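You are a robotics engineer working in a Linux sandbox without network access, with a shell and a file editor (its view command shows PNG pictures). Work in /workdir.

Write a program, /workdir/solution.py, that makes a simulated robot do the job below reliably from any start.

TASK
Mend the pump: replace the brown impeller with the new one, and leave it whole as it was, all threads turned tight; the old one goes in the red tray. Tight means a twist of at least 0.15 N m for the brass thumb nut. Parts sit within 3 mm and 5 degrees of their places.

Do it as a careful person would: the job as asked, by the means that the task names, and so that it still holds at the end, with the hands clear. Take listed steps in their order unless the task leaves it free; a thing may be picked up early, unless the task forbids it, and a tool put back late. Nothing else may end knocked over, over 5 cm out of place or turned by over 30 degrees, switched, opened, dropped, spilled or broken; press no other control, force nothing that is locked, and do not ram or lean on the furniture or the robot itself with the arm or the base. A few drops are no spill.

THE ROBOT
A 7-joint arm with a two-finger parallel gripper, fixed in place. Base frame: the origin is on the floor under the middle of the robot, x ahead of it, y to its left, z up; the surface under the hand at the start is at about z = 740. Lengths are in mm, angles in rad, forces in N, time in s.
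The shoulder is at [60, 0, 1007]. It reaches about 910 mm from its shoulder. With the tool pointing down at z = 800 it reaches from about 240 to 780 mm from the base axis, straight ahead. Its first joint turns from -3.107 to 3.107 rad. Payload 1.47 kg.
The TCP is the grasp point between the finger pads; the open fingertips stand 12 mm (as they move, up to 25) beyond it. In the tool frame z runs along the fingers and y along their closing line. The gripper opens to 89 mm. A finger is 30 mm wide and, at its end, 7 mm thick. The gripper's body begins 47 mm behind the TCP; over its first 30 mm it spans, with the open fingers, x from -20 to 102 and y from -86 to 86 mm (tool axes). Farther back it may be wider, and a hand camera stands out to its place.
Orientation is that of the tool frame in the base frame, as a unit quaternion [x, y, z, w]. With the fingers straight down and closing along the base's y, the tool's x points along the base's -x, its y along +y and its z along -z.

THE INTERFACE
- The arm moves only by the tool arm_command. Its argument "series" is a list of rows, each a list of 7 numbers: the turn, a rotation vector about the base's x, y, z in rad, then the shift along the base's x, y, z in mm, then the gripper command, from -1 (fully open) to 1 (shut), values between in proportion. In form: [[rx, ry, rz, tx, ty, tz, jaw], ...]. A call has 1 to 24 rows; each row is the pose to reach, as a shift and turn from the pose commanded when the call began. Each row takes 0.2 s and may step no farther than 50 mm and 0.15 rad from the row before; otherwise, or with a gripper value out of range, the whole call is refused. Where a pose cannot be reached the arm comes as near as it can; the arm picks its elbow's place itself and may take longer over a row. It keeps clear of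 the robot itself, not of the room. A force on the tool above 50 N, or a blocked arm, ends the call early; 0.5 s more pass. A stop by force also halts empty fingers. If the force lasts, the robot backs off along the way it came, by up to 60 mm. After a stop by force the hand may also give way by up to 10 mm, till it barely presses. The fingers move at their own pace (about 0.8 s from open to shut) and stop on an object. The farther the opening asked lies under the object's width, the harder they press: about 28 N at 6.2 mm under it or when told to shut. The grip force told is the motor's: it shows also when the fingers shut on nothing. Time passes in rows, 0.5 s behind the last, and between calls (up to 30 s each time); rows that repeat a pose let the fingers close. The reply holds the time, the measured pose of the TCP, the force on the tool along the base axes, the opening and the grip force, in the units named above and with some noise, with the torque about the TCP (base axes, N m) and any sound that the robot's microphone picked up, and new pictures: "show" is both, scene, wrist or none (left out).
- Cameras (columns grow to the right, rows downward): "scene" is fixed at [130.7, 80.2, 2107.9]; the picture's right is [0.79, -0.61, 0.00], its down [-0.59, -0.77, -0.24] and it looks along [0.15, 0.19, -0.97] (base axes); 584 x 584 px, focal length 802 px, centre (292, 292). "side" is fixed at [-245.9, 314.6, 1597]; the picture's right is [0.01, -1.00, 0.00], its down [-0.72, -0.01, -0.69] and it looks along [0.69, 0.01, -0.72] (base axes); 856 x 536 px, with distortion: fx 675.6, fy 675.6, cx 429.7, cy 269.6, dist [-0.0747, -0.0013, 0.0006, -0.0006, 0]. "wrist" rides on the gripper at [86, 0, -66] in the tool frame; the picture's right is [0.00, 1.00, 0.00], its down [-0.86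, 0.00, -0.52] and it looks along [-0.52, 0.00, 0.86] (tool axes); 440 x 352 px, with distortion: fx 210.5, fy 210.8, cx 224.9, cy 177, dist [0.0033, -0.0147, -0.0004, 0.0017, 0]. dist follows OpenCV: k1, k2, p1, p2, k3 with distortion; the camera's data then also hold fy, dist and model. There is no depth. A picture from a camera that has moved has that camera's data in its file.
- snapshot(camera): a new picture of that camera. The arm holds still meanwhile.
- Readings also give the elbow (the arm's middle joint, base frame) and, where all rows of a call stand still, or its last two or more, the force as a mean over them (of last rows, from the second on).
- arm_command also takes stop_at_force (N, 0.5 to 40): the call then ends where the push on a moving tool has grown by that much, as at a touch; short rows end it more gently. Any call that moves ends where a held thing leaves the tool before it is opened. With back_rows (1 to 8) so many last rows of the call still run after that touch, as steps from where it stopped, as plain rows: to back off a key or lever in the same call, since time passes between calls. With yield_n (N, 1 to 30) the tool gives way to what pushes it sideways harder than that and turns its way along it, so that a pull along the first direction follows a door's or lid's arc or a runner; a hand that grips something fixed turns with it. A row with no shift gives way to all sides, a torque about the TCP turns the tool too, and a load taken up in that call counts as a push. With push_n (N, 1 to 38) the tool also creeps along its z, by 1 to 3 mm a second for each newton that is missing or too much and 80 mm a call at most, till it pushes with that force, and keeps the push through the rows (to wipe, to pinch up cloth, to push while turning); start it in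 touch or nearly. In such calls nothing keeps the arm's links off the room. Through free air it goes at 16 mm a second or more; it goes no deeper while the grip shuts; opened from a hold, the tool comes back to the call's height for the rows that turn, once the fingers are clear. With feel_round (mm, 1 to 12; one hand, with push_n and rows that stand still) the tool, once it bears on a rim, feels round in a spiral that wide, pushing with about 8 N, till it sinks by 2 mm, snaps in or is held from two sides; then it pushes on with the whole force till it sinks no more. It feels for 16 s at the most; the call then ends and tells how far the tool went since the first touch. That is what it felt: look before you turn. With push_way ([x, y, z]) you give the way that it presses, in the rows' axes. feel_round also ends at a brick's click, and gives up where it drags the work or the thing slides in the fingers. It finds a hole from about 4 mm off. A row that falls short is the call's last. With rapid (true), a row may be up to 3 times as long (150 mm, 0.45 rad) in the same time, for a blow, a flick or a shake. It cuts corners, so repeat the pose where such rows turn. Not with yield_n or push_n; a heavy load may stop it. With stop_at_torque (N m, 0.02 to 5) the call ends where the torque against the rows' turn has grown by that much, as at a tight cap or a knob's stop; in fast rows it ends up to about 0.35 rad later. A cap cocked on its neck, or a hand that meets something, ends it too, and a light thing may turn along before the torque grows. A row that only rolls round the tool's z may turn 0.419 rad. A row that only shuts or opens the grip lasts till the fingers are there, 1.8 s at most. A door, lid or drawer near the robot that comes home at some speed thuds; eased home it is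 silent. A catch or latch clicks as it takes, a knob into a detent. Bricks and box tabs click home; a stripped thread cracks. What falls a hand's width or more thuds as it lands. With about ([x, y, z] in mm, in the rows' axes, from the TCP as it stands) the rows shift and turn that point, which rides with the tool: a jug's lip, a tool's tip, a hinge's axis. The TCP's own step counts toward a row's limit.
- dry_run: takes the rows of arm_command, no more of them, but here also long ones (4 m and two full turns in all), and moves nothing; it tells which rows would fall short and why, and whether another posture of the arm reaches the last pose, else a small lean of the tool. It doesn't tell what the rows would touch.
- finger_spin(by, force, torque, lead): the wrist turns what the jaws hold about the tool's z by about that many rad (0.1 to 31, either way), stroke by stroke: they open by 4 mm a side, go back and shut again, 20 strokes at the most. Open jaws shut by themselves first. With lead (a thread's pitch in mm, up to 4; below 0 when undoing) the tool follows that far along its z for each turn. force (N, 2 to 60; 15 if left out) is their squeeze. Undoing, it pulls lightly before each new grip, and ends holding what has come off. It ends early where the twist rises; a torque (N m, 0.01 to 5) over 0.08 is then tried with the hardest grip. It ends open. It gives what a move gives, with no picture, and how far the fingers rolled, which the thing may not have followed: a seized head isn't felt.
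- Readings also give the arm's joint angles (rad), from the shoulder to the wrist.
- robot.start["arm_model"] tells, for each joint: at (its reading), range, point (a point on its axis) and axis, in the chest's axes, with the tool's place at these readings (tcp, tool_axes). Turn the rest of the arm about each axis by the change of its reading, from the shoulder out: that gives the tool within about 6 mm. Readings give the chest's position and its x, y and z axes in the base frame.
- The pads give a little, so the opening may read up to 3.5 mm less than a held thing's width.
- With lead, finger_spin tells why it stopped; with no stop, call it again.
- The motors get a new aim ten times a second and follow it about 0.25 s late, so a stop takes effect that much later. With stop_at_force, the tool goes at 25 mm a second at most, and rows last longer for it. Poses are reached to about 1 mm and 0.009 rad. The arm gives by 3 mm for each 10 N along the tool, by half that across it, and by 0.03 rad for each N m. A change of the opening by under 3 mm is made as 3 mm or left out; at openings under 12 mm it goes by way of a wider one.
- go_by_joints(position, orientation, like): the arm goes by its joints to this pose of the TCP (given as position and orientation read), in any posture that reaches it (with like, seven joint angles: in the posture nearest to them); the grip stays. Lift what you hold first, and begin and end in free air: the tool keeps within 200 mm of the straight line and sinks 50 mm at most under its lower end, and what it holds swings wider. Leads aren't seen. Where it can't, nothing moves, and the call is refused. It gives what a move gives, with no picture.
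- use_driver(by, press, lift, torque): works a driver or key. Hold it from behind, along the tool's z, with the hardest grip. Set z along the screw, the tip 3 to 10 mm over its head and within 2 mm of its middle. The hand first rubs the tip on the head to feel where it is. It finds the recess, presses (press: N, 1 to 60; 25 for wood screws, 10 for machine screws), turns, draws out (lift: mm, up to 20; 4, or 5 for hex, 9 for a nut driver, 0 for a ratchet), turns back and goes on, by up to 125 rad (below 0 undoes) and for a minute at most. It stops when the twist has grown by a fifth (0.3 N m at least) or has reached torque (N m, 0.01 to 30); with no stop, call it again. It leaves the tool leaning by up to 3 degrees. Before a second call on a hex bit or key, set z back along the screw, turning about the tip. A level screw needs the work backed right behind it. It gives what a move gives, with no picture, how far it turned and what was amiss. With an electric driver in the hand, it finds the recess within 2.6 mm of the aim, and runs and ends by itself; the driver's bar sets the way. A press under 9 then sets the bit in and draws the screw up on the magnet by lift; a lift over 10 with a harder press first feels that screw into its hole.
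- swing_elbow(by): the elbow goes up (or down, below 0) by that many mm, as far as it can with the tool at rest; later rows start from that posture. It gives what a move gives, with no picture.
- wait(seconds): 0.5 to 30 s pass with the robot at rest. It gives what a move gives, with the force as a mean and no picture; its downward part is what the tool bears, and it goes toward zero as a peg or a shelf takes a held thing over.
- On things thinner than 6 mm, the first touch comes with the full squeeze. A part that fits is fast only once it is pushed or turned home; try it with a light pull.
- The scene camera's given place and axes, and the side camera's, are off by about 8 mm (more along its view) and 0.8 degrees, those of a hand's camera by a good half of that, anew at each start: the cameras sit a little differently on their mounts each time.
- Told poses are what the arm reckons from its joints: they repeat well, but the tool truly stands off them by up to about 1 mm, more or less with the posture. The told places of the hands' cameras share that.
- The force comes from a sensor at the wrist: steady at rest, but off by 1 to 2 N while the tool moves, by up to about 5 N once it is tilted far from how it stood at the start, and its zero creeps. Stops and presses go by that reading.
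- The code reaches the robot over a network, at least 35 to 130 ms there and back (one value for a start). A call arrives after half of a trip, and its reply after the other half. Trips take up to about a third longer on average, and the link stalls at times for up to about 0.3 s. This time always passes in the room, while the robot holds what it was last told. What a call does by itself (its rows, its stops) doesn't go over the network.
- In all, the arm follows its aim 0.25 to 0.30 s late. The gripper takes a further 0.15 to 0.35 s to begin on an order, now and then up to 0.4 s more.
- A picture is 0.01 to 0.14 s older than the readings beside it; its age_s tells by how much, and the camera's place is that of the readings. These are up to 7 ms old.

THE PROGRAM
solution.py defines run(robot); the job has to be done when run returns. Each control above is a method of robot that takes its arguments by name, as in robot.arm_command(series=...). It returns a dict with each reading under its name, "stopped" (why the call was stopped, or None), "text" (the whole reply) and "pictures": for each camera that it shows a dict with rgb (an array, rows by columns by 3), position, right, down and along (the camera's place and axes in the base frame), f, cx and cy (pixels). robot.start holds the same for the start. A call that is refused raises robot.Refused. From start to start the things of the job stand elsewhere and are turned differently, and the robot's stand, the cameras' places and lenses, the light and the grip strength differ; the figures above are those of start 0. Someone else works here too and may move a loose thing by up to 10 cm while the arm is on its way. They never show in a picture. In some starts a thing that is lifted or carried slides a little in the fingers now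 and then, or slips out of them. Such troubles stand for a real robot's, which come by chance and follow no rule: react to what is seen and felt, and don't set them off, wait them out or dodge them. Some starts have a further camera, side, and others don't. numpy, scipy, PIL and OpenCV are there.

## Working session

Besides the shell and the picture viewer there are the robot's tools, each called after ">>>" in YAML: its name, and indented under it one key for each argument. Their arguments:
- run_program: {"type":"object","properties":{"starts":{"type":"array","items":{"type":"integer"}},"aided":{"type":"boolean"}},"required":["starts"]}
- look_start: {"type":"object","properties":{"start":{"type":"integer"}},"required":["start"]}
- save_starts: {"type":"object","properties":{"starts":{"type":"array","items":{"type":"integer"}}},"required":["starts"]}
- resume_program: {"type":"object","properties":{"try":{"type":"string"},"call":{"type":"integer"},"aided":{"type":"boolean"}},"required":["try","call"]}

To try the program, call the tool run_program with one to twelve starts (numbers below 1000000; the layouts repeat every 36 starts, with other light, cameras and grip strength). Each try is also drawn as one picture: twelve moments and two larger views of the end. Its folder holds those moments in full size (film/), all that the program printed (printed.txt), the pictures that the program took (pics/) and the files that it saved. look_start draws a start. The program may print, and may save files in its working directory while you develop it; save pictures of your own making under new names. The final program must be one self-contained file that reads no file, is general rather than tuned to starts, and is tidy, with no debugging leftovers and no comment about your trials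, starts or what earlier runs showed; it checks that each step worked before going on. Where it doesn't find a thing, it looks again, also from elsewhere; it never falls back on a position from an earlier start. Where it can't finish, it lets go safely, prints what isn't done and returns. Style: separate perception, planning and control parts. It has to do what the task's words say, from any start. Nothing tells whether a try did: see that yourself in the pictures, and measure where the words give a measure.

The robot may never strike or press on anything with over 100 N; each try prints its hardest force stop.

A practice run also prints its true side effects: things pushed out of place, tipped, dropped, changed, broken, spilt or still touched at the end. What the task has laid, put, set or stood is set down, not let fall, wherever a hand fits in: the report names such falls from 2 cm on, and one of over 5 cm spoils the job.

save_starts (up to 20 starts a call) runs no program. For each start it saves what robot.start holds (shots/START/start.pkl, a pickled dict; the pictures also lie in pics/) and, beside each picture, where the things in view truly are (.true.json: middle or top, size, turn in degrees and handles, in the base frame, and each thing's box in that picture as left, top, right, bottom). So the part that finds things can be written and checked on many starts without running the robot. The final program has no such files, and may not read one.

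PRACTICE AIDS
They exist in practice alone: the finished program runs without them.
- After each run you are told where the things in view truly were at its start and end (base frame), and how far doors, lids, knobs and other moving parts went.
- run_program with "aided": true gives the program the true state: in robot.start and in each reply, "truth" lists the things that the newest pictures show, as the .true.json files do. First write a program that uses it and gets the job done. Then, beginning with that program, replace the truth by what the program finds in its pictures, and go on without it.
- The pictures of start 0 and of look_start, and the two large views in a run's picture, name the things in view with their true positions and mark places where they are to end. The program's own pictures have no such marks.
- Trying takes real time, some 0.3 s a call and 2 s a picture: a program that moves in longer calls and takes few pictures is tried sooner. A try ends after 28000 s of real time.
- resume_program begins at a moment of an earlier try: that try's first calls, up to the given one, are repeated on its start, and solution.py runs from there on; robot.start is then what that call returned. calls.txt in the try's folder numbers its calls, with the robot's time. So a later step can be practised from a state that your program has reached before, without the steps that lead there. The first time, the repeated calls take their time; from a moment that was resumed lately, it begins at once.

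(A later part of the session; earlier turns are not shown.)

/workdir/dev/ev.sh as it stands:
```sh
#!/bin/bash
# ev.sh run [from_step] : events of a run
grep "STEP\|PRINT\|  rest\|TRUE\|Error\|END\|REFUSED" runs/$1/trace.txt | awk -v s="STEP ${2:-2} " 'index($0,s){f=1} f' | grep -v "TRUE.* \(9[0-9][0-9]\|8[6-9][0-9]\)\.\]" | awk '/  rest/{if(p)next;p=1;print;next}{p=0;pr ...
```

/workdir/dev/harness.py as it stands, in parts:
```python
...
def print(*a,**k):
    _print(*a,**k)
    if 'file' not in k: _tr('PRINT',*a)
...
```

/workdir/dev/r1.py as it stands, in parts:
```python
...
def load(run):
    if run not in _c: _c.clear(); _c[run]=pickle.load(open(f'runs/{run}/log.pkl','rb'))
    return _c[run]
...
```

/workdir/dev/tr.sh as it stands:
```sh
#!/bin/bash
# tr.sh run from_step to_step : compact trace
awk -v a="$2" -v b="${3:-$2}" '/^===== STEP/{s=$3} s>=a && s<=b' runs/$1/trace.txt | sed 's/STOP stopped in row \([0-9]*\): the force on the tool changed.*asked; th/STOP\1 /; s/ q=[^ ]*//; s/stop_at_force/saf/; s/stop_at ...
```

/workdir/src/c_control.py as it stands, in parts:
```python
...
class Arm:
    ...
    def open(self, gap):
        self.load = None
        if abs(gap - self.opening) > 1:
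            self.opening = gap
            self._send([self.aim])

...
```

>>> run_program:
  starts: [1,5,9,12,15,19]
  aided: true

```text
start 1: the program ran to its end; ended at 215 s after 100 calls; force stops 0; side effects: pump strainer is still touched; picture: runs/025_start1/film.png
truly, at the start (base frame, mm): grey pump cover middle [216.0, 569.0, 878.0], turned -45.0 degrees; new impeller middle [293.0, 392.0, 761.0], turned -45.0 degrees; brass thumb nut middle [176.0, 609.0, 878.0], turned -45.0 degrees; brass thumb nut middle [255.0, 530.0, 878.0], turned -45.0 degrees; black strainer middle [216.0, 569.0, 887.0], turned -45.0 degrees; pump scrap top [385.0, 484.0, 750.0], turned -45.0 degrees; red tray middle [385.0, 484.0, 755.0], turned -45.0 degrees; blue cooler pump middle [222.0, 576.0, 814.0], turned -45.0 degrees; grey tray middle [244.0, 541.0, 747.0], turned -45.0 degrees; pump leaflet middle [463.0, 738.0, 873.0], turned -51.0 degrees
truly, at the end (base frame, mm): grey pump cover middle [216.0, 569.0, 878.0], turned -45.0 degrees; new impeller middle [485.0, 368.0, 755.0], turned -10.0 degrees; brass thumb nut middle [176.0, 609.0, 878.0], turned -45.0 degrees; brass thumb nut middle [255.0, 530.0, 878.0], turned -45.0 degrees; black strainer middle [216.0, 569.0, 910.0], turned -45.0 degrees; brown impeller middle [216.0, 569.0, 866.0], turned -45.0 degrees; pump scrap top [385.0, 484.0, 750.0], turned -45.0 degrees; blue cooler pump middle [222.0, 575.0, 814.0], turned -45.0 degrees; grey tray middle [244.0, 541.0, 747.0], turned -45.0 degrees; red tray middle [385.0, 484.0, 755.0], turned -45.0 degrees; pump leaflet middle [463.0, 738.0, 873.0], turned -51.0 degrees
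 self.free(part); part.astray=True; self.park(part); b.examine(part)
                                       ~~~~~~~~~^^^^^^
  File "solution.py", line 1398, in park
    last, tool = tool, self.parking(part)
                       ~~~~~~~~~~~~^^^^^^
  File "solution.py", line 1709, in wrapped
    r=f(self,*a,**k); show(self,r,*a); return r
  File "solution.py", line 1382, in parking
    return choose_righting_place(bench.ground, part, part.frame, obstacles)
  File "solution.py", line 766, in choose_righting_place
    for (spot, inland), turn in itertools.product(ground.spots(35, near, 7),
                                                  ~~~~~~~~~~~~^^^^^^^^^^^^^
  File "solution.py", line 611, in spots
    order = np.argsort(np.linalg.norm(self.points - near[:3, 3], axis=1))
                                                    ~~~~^^^^^^^
TypeError: 'NoneType' object is not subscriptable

start 5: the program ran to its end; ended at 445 s after 249 calls; force stops 0; side effects: none; picture: runs/025_start5/film.png
truly, at the start (base frame, mm): grey pump cover middle [322.0, 463.0, 878.0], turned -45.0 degrees; new impeller middle [390.0, 263.0, 761.0], turned 144.0 degrees; brass thumb nut middle [282.0, 503.0, 878.0], turned -45.0 degrees; brass thumb nut middle [361.0, 424.0, 878.0], turned -45.0 degrees; black strainer middle [322.0, 463.0, 887.0], turned -45.0 degrees; pump scrap top [491.0, 378.0, 750.0], turned -45.0 degrees; blue cooler pump middle [328.0, 470.0, 814.0], turned -45.0 degrees; grey tray middle [350.0, 435.0, 747.0], turned -45.0 degrees; red tray middle [491.0, 378.0, 755.0], turned -45.0 degrees; pump leaflet middle [596.0, 641.0, 873.0], turned -43.0 degrees
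truly, at the end (base frame, mm): grey pump cover middle [322.0, 463.0, 878.0], turned -45.0 degrees; new impeller middle [610.0, 344.0, 755.0], turned 170.0 degrees; brass thumb nut middle [282.0, 503.0, 878.0], turned -45.0 degrees; brass thumb nut middle [361.0, 424.0, 878.0], turned -45.0 degrees; black strainer middle [322.0, 463.0, 887.0], turned -45.0 degrees; pump scrap top [491.0, 378.0, 750.0], turned -45.0 degrees
While trying to i0: the part slipped out of the fingers.
While trying to i0: the part slipped out of the fingers.
While trying to I0: the new impeller is not to be seen.
While trying to I0: the arm fell short of a pose.
While trying to I0: the arm fell short of a pose.
While trying to I0: the arm fell short of a pose.
While trying to I0: the arm fell short of a pose.
While trying to I0: the arm fell short of a pose.
While trying to I0: the arm fell short of a pose.
While trying to I0: the arm fell short of a pose.
While trying to I0: the arm fell short of a pose.
While trying to I0: the arm fell short of a pose.
Not done: I0; s0; S0; n0; N0; i1; I1; s1; S1; n1; N1; i2; I2; s2; S2; n2; N2

start 9: the program ran to its end; ended at 291 s after 133 calls; force stops 0; side effects: pump strainer is still touched; picture: runs/025_start9/film.png
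truly, at the start (base frame, mm): grey pump cover middle [286.0, 569.0, 878.0], turned -45.0 degrees; new impeller middle [331.0, 375.0, 761.0], turned -138.0 degrees; brass thumb nut middle [247.0, 609.0, 878.0], turned -45.0 degrees; brass thumb nut middle [326.0, 530.0, 878.0], turned -45.0 degrees; black strainer middle [286.0, 569.0, 887.0], turned -45.0 degrees; pump scrap top [424.0, 472.0, 750.0], turned -45.0 degrees
truly, at the end (base frame, mm): grey pump cover middle [286.0, 569.0, 878.0], turned -45.0 degrees; new impeller middle [602.0, 301.0, 755.0], turned 20.0 degrees; brass thumb nut middle [247.0, 609.0, 878.0], turned -45.0 degrees; brass thumb nut middle [326.0, 530.0, 878.0], turned -45.0 degrees; black strainer middle [286.0, 569.0, 912.0], turned -45.0 degrees; brown impeller middle [286.0, 569.0, 866.0], turned -45.0 degrees; pump scrap top [424.0, 472.0, 750.0], turned -45.0 degrees; blue cooler pump middle [293.0, 576.0, 814.0], turned -45.0 degrees; grey tray middle [315.0, 541.0, 747.0], turned -45.0 degrees; red tray middle [424.0, 472.0, 755.0], turned -45.0 degrees; pump leaflet middle [551.0, 766.0, 873.0], turned -46.0 degrees
 self.free(part); part.astray=True; self.park(part); b.examine(part)
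                                       ~~~~~~~~~^^^^^^
  File "solution.py", line 1398, in park
    last, tool = tool, self.parking(part)
                       ~~~~~~~~~~~~^^^^^^
  File "solution.py", line 1709, in wrapped
    r=f(self,*a,**k); show(self,r,*a); return r
  File "solution.py", line 1382, in parking
    return choose_righting_place(bench.ground, part, part.frame, obstacles)
  File "solution.py", line 766, in choose_righting_place
    for (spot, inland), turn in itertools.product(ground.spots(35, near, 7),
                                                  ~~~~~~~~~~~~^^^^^^^^^^^^^
  File "solution.py", line 611, in spots
    order = np.argsort(np.linalg.norm(self.points - near[:3, 3], axis=1))
                                                    ~~~~^^^^^^^
TypeError: 'NoneType' object is not subscriptable

start 12: the program ran to its end; ended at 220 s after 102 calls; force stops 0; side effects: pump strainer is still touched; picture: runs/025_start12/film.png
truly, at the start (base frame, mm): grey pump cover middle [322.0, 605.0, 878.0], turned -45.0 degrees; new impeller middle [407.0, 370.0, 761.0], turned 108.0 degrees; brass thumb nut middle [282.0, 644.0, 878.0], turned -45.0 degrees; brass thumb nut middle [361.0, 565.0, 878.0], turned -45.0 degrees; black strainer middle [322.0, 605.0, 887.0], turned -45.0 degrees; pump scrap top [491.0, 520.0, 750.0], turned -45.0 degrees; red tray middle [491.0, 520.0, 755.0], turned -45.0 degrees; blue cooler pump middle [328.0, 611.0, 814.0], turned -45.0 degrees; grey tray middle [350.0, 576.0, 747.0], turned -45.0 degrees
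truly, at the end (base frame, mm): grey pump cover middle [322.0, 605.0, 878.0], turned -45.0 degrees; new impeller middle [536.0, 374.0, 755.0], turned 161.0 degrees; brass thumb nut middle [282.0, 644.0, 878.0], turned -45.0 degrees; brass thumb nut middle [361.0, 565.0, 878.0], turned -45.0 degrees; black strainer middle [321.0, 605.0, 911.0], turned -45.0 degrees; brown impeller middle [322.0, 605.0, 866.0], turned -45.0 degrees; pump scrap top [491.0, 520.0, 750.0], turned -45.0 degrees; blue cooler pump middle [328.0, 611.0, 814.0], turned -45.0 degrees; grey tray middle [350.0, 576.0, 747.0], turned -45.0 degrees; red tray middle [491.0, 520.0, 755.0], turned -45.0 degrees; pump leaflet middle [555.0, 786.0, 873.0], turned -48.0 degrees
 self.free(part); part.astray=True; self.park(part); b.examine(part)
                                       ~~~~~~~~~^^^^^^
  File "solution.py", line 1398, in park
    last, tool = tool, self.parking(part)
                       ~~~~~~~~~~~~^^^^^^
  File "solution.py", line 1709, in wrapped
    r=f(self,*a,**k); show(self,r,*a); return r
  File "solution.py", line 1382, in parking
    return choose_righting_place(bench.ground, part, part.frame, obstacles)
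  File "solution.py", line 766, in choose_righting_place
    for (spot, inland), turn in itertools.product(ground.spots(35, near, 7),
                                                  ~~~~~~~~~~~~^^^^^^^^^^^^^
  File "solution.py", line 611, in spots
    order = np.argsort(np.linalg.norm(self.points - near[:3, 3], axis=1))
                                                    ~~~~^^^^^^^
TypeError: 'NoneType' object is not subscriptable

start 15: the program ran to its end; ended at 319 s after 185 calls; force stops 0; side effects: none; picture: runs/025_start15/film.png
truly, at the start (base frame, mm): grey pump cover middle [428.0, 569.0, 878.0], turned -45.0 degrees; new impeller middle [545.0, 371.0, 761.0], turned 77.0 degrees; brass thumb nut middle [388.0, 609.0, 878.0], turned -45.0 degrees; brass thumb nut middle [467.0, 530.0, 878.0], turned -45.0 degrees; black strainer middle [428.0, 569.0, 887.0], turned -45.0 degrees; pump scrap top [598.0, 484.0, 750.0], turned -45.0 degrees
truly, at the end (base frame, mm): grey pump cover middle [428.0, 569.0, 878.0], turned -45.0 degrees; new impeller middle [638.0, 363.0, 755.0], turned -48.0 degrees; brass thumb nut middle [388.0, 609.0, 878.0], turned -45.0 degrees; brass thumb nut middle [467.0, 530.0, 878.0], turned -45.0 degrees; black strainer middle [428.0, 569.0, 887.0], turned -45.0 degrees; pump scrap top [598.0, 484.0, 750.0], turned -45.0 degrees
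While trying to i0: the new impeller is not where it was.
While trying to I0: the new impeller is not to be seen.
While trying to I0: the arm fell short of a pose.
While trying to I0: the arm fell short of a pose.
While trying to I0: the arm fell short of a pose.
While trying to I0: the arm fell short of a pose.
While trying to I0: the arm fell short of a pose.
While trying to I0: the arm fell short of a pose.
While trying to I0: the arm fell short of a pose.
While trying to I0: the arm fell short of a pose.
While trying to I0: the arm fell short of a pose.
Not done: I0; s0; S0; n0; N0; i1; I1; s1; S1; n1; N1; i2; I2; s2; S2; n2; N2

start 19: the program ran to its end; ended at 217 s after 100 calls; force stops 0; side effects: pump strainer is still touched; picture: runs/025_start19/film.png
truly, at the start (base frame, mm): grey pump cover middle [357.0, 499.0, 878.0], turned -45.0 degrees; new impeller middle [478.0, 327.0, 761.0], turned -124.0 degrees; brass thumb nut middle [317.0, 538.0, 878.0], turned -45.0 degrees; brass thumb nut middle [397.0, 459.0, 878.0], turned -45.0 degrees; black strainer middle [357.0, 499.0, 887.0], turned -45.0 degrees; pump scrap top [527.0, 414.0, 750.0], turned -45.0 degrees
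truly, at the end (base frame, mm): grey pump cover middle [357.0, 498.0, 878.0], turned -45.0 degrees; new impeller middle [598.0, 283.0, 755.0], turned -104.0 degrees; brass thumb nut middle [318.0, 538.0, 878.0], turned -45.0 degrees; brass thumb nut middle [397.0, 459.0, 878.0], turned -45.0 degrees; black strainer middle [357.0, 498.0, 911.0], turned -45.0 degrees; brown impeller middle [357.0, 498.0, 866.0], turned -45.0 degrees; pump scrap top [527.0, 414.0, 750.0], turned -45.0 degrees; blue cooler pump middle [363.0, 505.0, 814.0], turned -45.0 degrees; grey tray middle [385.0, 470.0, 747.0], turned -45.0 degrees; red tray middle [527.0, 414.0, 755.0], turned -45.0 degrees; pump leaflet middle [593.0, 708.0, 873.0], turned -48.0 degrees
 self.free(part); part.astray=True; self.park(part); b.examine(part)
                                       ~~~~~~~~~^^^^^^
  File "solution.py", line 1398, in park
    last, tool = tool, self.parking(part)
                       ~~~~~~~~~~~~^^^^^^
  File "solution.py", line 1709, in wrapped
    r=f(self,*a,**k); show(self,r,*a); return r
  File "solution.py", line 1382, in parking
    return choose_righting_place(bench.ground, part, part.frame, obstacles)
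  File "solution.py", line 766, in choose_righting_place
    for (spot, inland), turn in itertools.product(ground.spots(35, near, 7),
                                                  ~~~~~~~~~~~~^^^^^^^^^^^^^
  File "solution.py", line 611, in spots
    order = np.argsort(np.linalg.norm(self.points - near[:3, 3], axis=1))
                                                    ~~~~^^^^^^^
TypeError: 'NoneType' object is not subscriptable
```

```bash
cd /workdir; for r in 1 9 12 19 5 15; do dev/ev.sh 025_start$r | cut -c1-900; done; W=150 dev/tr.sh 025_start15 3 | head -48
```

```text
STEP 2 i0  34  | TRUE new impeller [452. 269. 755.] -15.0 0 | rest t0 [452.7 268.4 740.5] yaw=-15.2 tilt=0.1 e=0.8 c=0.7 sh=0.8 S=0.7 E=31
STEP 3 I0  77  | TRUE new impeller [485. 368. 755.] -10.0 0 | rest t0 [486.3 367.1 740.6] yaw=-9.9 tilt=0.6 e=0.8 c=0.7 sh=0.8 S=0.6 E=27
STEP 4 s0  90  |TypeError: 'NoneType' object is not subscriptable |END 100 real 254s 188 MB

STEP 2 i0  34  | TRUE new impeller [558. 258. 755.] -140.0 0 | rest t0 [558.6 258.9 739.7] yaw=-20.1 tilt=0.3 e=0.8 c=0.7 sh=0.8 S=0.6 E=24
STEP 3 I0  79  | TRUE new impeller [558. 335. 755.] -128.0 131 | rest t131 [558.8 336.6 738.8] yaw=-38.2 tilt=0.3 e=0.8 c=0.9 sh=1.0 S=0.8 E=40 | TRUE new impeller [602. 301. 755.] 20.0 0 | rest t0 [602.4 302.5 739.5] yaw=140.5 tilt=0.1 e=0.8 c=0.7 sh=0.8 S=0.6 E=25
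STEP 4 s0  123  |TypeError: 'NoneType' object is not subscriptable |END 133 real 309s 189 MB

STEP 2 i0  34  | TRUE new impeller [533. 273. 755.] -177.0 0 | rest t0 [532.1 272.5 738.9] yaw=62.7 tilt=0.3 e=0.8 c=0.8 sh=0.8 S=0.7 E=37
STEP 3 I0  79  | TRUE new impeller [536. 374. 755.] 161.0 0 | rest t0 [535.7 373.6 739.6] yaw=-19.0 tilt=0.6 e=0.8 c=0.8 sh=0.8 S=0.7 E=37
STEP 4 s0  92  |TypeError: 'NoneType' object is not subscriptable |END 102 real 254s 188 MB

STEP 2 i0  34  | TRUE new impeller [561. 211. 755.] -87.0 0 | rest t0 [560.4 210.7 740.0] yaw=-27.1 tilt=0.3 e=0.8 c=0.8 sh=0.8 S=0.7 E=34
STEP 3 I0  77  | TRUE new impeller [598. 283. 755.] -104.0 0 | rest t0 [597.5 282.2 740.0] yaw=-44.1 tilt=0.3 e=0.7 c=0.8 sh=0.8 S=0.7 E=30
STEP 4 s0  90  |TypeError: 'NoneType' object is not subscriptable |END 100 real 248s 192 MB

STEP 2 i0  34  | TRUE new impeller [578. 170. 755.] 148.0 0 | rest t0 [577.0 170.8 739.5] yaw=-31.7 tilt=0.2 e=0.8 c=0.8 sh=0.8 S=0.7 E=31 |PRINT i0: the part slipped out of the fingers. | TRUE new impeller [578. 153. 755.] 166.0 0 | rest t0 [577. 153.3 739.3] yaw=-14.1 tilt=0.3 e=0.7 c=0.8 sh=0.8 S=0.6 E=25 |PRINT i0: the part slipped out of the fingers. | TRUE new impeller [605. 151. 755.] -96.0 0 | rest t0 [604.4 152. 739.3] yaw=84.1 tilt=0.5 e=0.8 c=0.8 sh=0.8 S=0.7 E=29
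STEP 3 I0  154  | TRUE new impeller [610. 344. 755.] 170.0 131 |PRINT I0: the new impeller is not to be seen. |PRINT I0: the arm fell short of a pose. |REFUSED go_by_joints recover.settle.straighten it found no way there; nothing moved {'position': [-148.6, 401.1, 989.0], |PRINT I0: the arm fell short of a pose. |REFUSED go_by_joints recover.settle.straighten it found no way there; nothing moved {'position': [-151.8, 400.9, 989.0], |PRINT I0: the arm fell short of a pose. |REFUSED go_by_joints recover.settle.straighten it found no way there; nothing moved {'position': [-151.7, 401.1, 989.6], |PRINT I0: the arm fell short of a pose. |REFUSED go_by_joints recover.settle.straighten it found no way there; nothing moved {'position': [-151.8, 401.1, 989.6], |PRINT I0: the arm fell short of a pose. |REFUSED go_by_joints recover.settle.straighten it found no way there; nothing moved {'position':
STEP 99 draw the hand clear  238  |REFUSED go_by_joints recover.settle.straighten it found no way there; nothing moved {'position': [-152.6, 400.1, 989.6], |END 240 real 432s 188 MB

STEP 2 i0  34  | TRUE new impeller [480. 425. 761.] 81.0 0 |PRINT i0: the new impeller is not where it was. | TRUE new impeller [655. 230. 755.] 137.0 0 | rest t0 [654.2 229.4 739.6] yaw=17.1 tilt=0.2 e=0.8 c=0.8 sh=0.8 S=0.7 E=43
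STEP 3 I0  87  | TRUE new impeller [638. 363. 755.] -48.0 131 |PRINT I0: the new impeller is not to be seen. |PRINT I0: the arm fell short of a pose. |REFUSED go_by_joints recover.settle.straighten it found no way there; nothing moved {'position': [-144.6, 399.8, 989.6], |PRINT I0: the arm fell short of a pose. |REFUSED go_by_joints recover.settle.straighten it found no way there; nothing moved {'position': [-149.8, 399.3, 989.6], |PRINT I0: the arm fell short of a pose. |REFUSED go_by_joints recover.settle.straighten it found no way there; nothing moved {'position': [-152.0, 397.7, 989.6], |PRINT I0: the arm fell short of a pose. |REFUSED go_by_joints recover.settle.straighten it found no way there; nothing moved {'position': [-153.5, 398.4, 989.6], |PRINT I0: the arm fell short of a pose. |REFUSED go_by_joints recover.settle.straighten it found no way there; nothing moved {'position': 
STEP 99 draw the hand clear  174  |REFUSED go_by_joints recover.settle.straighten it found no way there; nothing moved {'position': [-157.8, 397.7, 989.6], |END 176 real 335s 192 MB
===== STEP 3 I0 after call 87 real 225s
88 travel.move t=193.2 n=2 p=[598.7,232.0,950.0] r=45.0 F=[0.6,0.0,-0.5] Tz=0.01 g=28.9/0.1 
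89 look.picture PIC 24
 TRUE new impeller [638. 363. 755.] -48.0 131
 spot new impeller None 
90 travel.move t=197.3 n=6 p=[636.2,215.0,949.5] r=85.1 F=[0.0,0.2,-0.1] Tz=0.0 g=28.9/0.1 
91 look.picture PIC 25
 spot new impeller t131 [562.31 167.5 744.13] yaw=33.3 tilt=0.0 e=0.47 c=0.98 sh=1.15 S=0.47 d=132.2
92 travel.move t=202.2 n=10 p=[581.2,269.2,949.9] r=4.9 F=[0.4,-0.3,-0.6] Tz=0.0 g=28.9/0.1 
93 look.picture PIC 26
 spot red tray t0 [595.79 485.06 742.08] yaw=-45.7 tilt=0.0 e=0.75 c=0.86 sh=0.81 S=0.69 d=3.2
 spot new impeller t131 [636.89 360.85 740.73] yaw=-139.4 tilt=0.0 e=0.73 c=1.00 sh=1.05 S=0.73 d=86.5
94 travel.move t=207.2 n=9 p=[313.6,559.2,1009.1] r=-17.1 F=[0.0,0.0,-0.6] Tz=0.01 g=28.9/0.1 
95 look.picture PIC 27
96 travel.move t=210.4 n=8 p=[393.8,554.2,1009.8] r=40.0 F=[0.4,0.0,-0.8] Tz=-0.01 g=28.9/0.1 
97 look.picture PIC 28
98 travel.move t=213.1 n=9 p=[492.4,431.2,1009.7] r=108.7 F=[0.0,0.1,-0.4] Tz=-0.01 g=28.9/0.0 
99 look.picture PIC 29
100 travel.move t=214.9 n=5 p=[586.3,398.3,1009.3] r=143.1 F=[0.3,-0.2,-0.5] Tz=0.0 g=28.9/0.1 
101 look.picture PIC 30
102 travel.move t=217.1 n=7 p=[633.2,317.1,1009.6] r=91.8 F=[0.3,0.3,-0.3] Tz=0.0 g=28.9/0.0 
103 look.picture PIC 31
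104 travel.move t=218.6 n=3 p=[684.9,211.6,1009.7] r=74.5 F=[0.1,0.1,-0.4] Tz=0.0 g=28.9/0.1 
105 look.picture PIC 32
 locate t0 [ 96. 345.97 743.46] yaw=-36.6 tilt=0.0 e=0.54 c=0.98 sh=0.89 S=0.53
 locate t0 [344.99 62.92 742.55] yaw=-34.3 tilt=0.0 e=0.52 c=0.94 sh=0.90 S=0.50
 locate t0 [358.96 74.52 743.5 ] yaw=-22.0 tilt=0.0 e=0.49 c=0.95 sh=0.89 S=0.47
 locate t131 [176.44 481.84 741.86] yaw=5.3 tilt=0.0 e=0.69 c=0.99 sh=1.15 S=0.51
 locate t131 [358.4 70.25 743.33] yaw=78.5 tilt=0.0 e=0.51 c=0.97 sh=0.76 S=0.50
 locate t131 [348.85 76.12 738.47] yaw=107.1 tilt=0.0 e=0.51 c=0.97 sh=1.02 S=0.50
 locate t131 [379.42 638.68 756.67] yaw=-178.4 tilt=0.0 e=0.65 c=0.90 sh=0.38 S=0.46
 locate t180 [113.94 528.17 742.83] yaw=-45.0 tilt=0.0 e=0.86 c=1.00 sh=0.29 S=0.62
 locate t180 [357.59 47.78 743.33] yaw=-45.0 tilt=0.0 e=0.53 c=0.94 sh=1.31 S=0.51
 locate t180 [169.91 485.2 740.66] yaw=-45.0 tilt=0.0 e=0.64 c=0.97 sh=1.03 S=0.47
106 travel.move t=245.1 n=15 p=[72.5,485.4,950.2] r=45.0 F=[0.4,-0.1,-0.7] Tz=0.0 g=28.9/0.0 
107 look.picture PIC 33
 spot new impeller t131 [ 1.57 486.17 741.22] yaw=136.2 tilt=0.0 e=0.59 c=1.00 sh=0.92 S=0.59 d=120.0
108 travel.move t=249.2 n=6 p=[-3.6,426.0,950.0] r=84.9 F=[0.4,-0.2,-0.4] Tz=0.0 g=28.9/0.1 
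109 look.picture PIC 34
 spot new impeller t131 [-111.75 440.53 740.78] yaw=70.0 tilt=0.0 e=0.60 c=1.00 sh=1.13 S=0.60 d=122.2
PRINT While trying to I0: the new impeller is not to be seen.
110 recover.open t=251.6 n=1 p=[-3.5,426.0,950.0] r=84.9 F=[0.2,0.0,-0.4] Tz=0.0 g=36.6/0.1 m[0.33,0.1,-0.58]
111 settle.move t=252.9 n=3 p=[-3.4,427.0,990.3] r=84.9 F=[0.2,0.0,-0.6] Tz=0.0 g=36.6/0.1 
112 settle.straighten t=254.7 n=0 p=[-2.9,426.8,989.6] r=44.8 F=[0.3,0.2,-0.6] Tz=0.0 g=36.6/0.1 
113 travel.move t=257.1 n=4 p=[-145.2,400.0,951.9] r=44.9 F=[0.3,-0.1,-0.5] Tz=0.0 g=36.6/0.1 out of reach,approached as far as the arm can: row 4 (ro
114 travel.move t=257.9 n=1 p=[-144.6,399.7,951.9] r=45.0 F=[0.2,0.2,-0.5] Tz=0.0 g=36.6/0.0 out of reach,approached as far as the arm can: row 1 (row
115 travel.move t=258.7 n=1 p=[-144.6,399.8,952.0] r=44.9 F=[0.3,0.3,-0.6] Tz=-0.01 g=36.6/0.0 out of reach,approached as far as the arm can: row 1 (r
116 travel.move t=259.6 n=1 p=[-144.6,399.8,952.0] r=45.0 F=[0.3,0.1,-0.6] Tz=0.0 g=36.6/0.0 out of reach,approached as far as the arm can: row 1 (row
```

```bash
cd /workdir; grep -n "^11[2-9] \|^12[0-3] " runs/025_start15/trace.txt | cut -c1-420 | sed -n '1,2p;6,9p'; python3 - <<'EOF'
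import pickle
L,F=pickle.load(open('runs/025_start15/log.pkl','rb'))
for n,w,o in L[-3:]: print(n,o['position'],o['joint angles'],o['elbow'])
st=pickle.load(open('shots/15/start.pkl','rb')); print(st['arm_model'])
EOF
```

```text
167:112 recover.settle.straighten t=254.7 n=0 p=[-2.9,426.8,989.6] r=44.8 tl=0.3 F=[0.3,0.2,-0.6] Tz=0.0 g=36.6/0.1 q=1.65,0.07,0.93   
168:113 overhead.travel.move t=257.1 n=4 p=[-145.2,400.0,951.9] r=44.9 tl=0.2 F=[0.3,-0.1,-0.5] Tz=0.0 g=36.6/0.1 q=2.65,-0.60,1.29   out of reach, approached as far as the arm can: row 4 (row 4: the arm would meet the robot's body; short by 10.0 mm and 0.0 rad)
173:117 recover.open t=260.6 n=1 p=[-144.6,399.8,952.0] r=44.9 tl=0.2 F=[0.2,0.1,-0.7] Tz=-0.01 g=44.8/0.1 q=2.65,-0.60,1.29   m[0.27, 0.03, -0.62]
174:118 recover.settle.move t=261.9 n=3 p=[-144.5,399.6,989.8] r=45.0 tl=0.2 F=[0.3,0.0,-1.0] Tz=0.0 g=44.8/0.0 q=2.63,-0.57,1.30   
176:119 settle.straighten.move t=262.8 n=1 p=[-144.6,399.8,990.2] r=45.0 tl=0.3 F=[0.1,-0.2,-0.7] Tz=0.01 g=44.8/0.1 q=2.63,-0.57,1.31   
177:120 overhead.travel.move t=263.6 n=1 p=[-149.6,399.5,969.4] r=44.9 tl=0.3 F=[0.4,0.2,-0.9] Tz=0.0 g=44.8/0.0 q=2.63,-0.56,1.31   out of reach, approached as far as the arm can: row 1 (row 1: the arm would meet the robot's body; short by 21.0 mm and 0.0 rad)
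107 [72.5, 485.4, 950.2] [0.787, 0.098, 0.782, 2.007, -0.082, 1.068, 0.82] [80.0, 73.1, 1294.8]
109 [-3.6, 426.0, 950.0] [0.864, -0.157, 0.824, 2.206, 0.129, 1.051, 0.134] [23.9, 17.0, 1302.0]
157 [-154.1, 398.1, 950.6] [3.075, -0.077, -0.993, 2.136, -0.07, 1.045, 1.332] [57.1, 43.9, 1301.1]
{'at': [1.28299, -0.62902, -0.69726, 2.19615, -0.38956, 1.46311, -2.40943], 'range': [[-3.05433, 3.05433], [-2.02458, 2.05949], [-3.05433, 3.05433], [-0.05236, 3.15905], [-3.05433, 3.05433], [-1.65806, 3.10669], [-3.05433, 3.05433]], 'point': [[60.0, 0.0, 0.0], [60.0, 0.0, 0.0], [11.1, -165.3, 236.9], [52.6, -143.7, 260.6], [331.4, 67.1, 295.0], [331.4, 67.1, 295.0], [387.9, 117.9, 198.0]], 'axis': [[0.0, 0.0, 1.0], [-0.9589, 0.2839, 0.0], [-0.167, -0.5641, 0.8086], [-0.5877, 0.7155, 0.3778], [0.7396, 0.6644, -0.1076], [-0.6682, 0.7439, 0.0001], [-0.0002, 0.0, -1.0]], 'slides': [False, False, False, False, False, False, False], 'tcp': [387.8, 117.9, 48.2], 'tool_axes': [[-1.0, 0.0002, 0.0002], [0.0002, 1.0, 0.0], [-0.0002, 0.0, -1.0]]}
```

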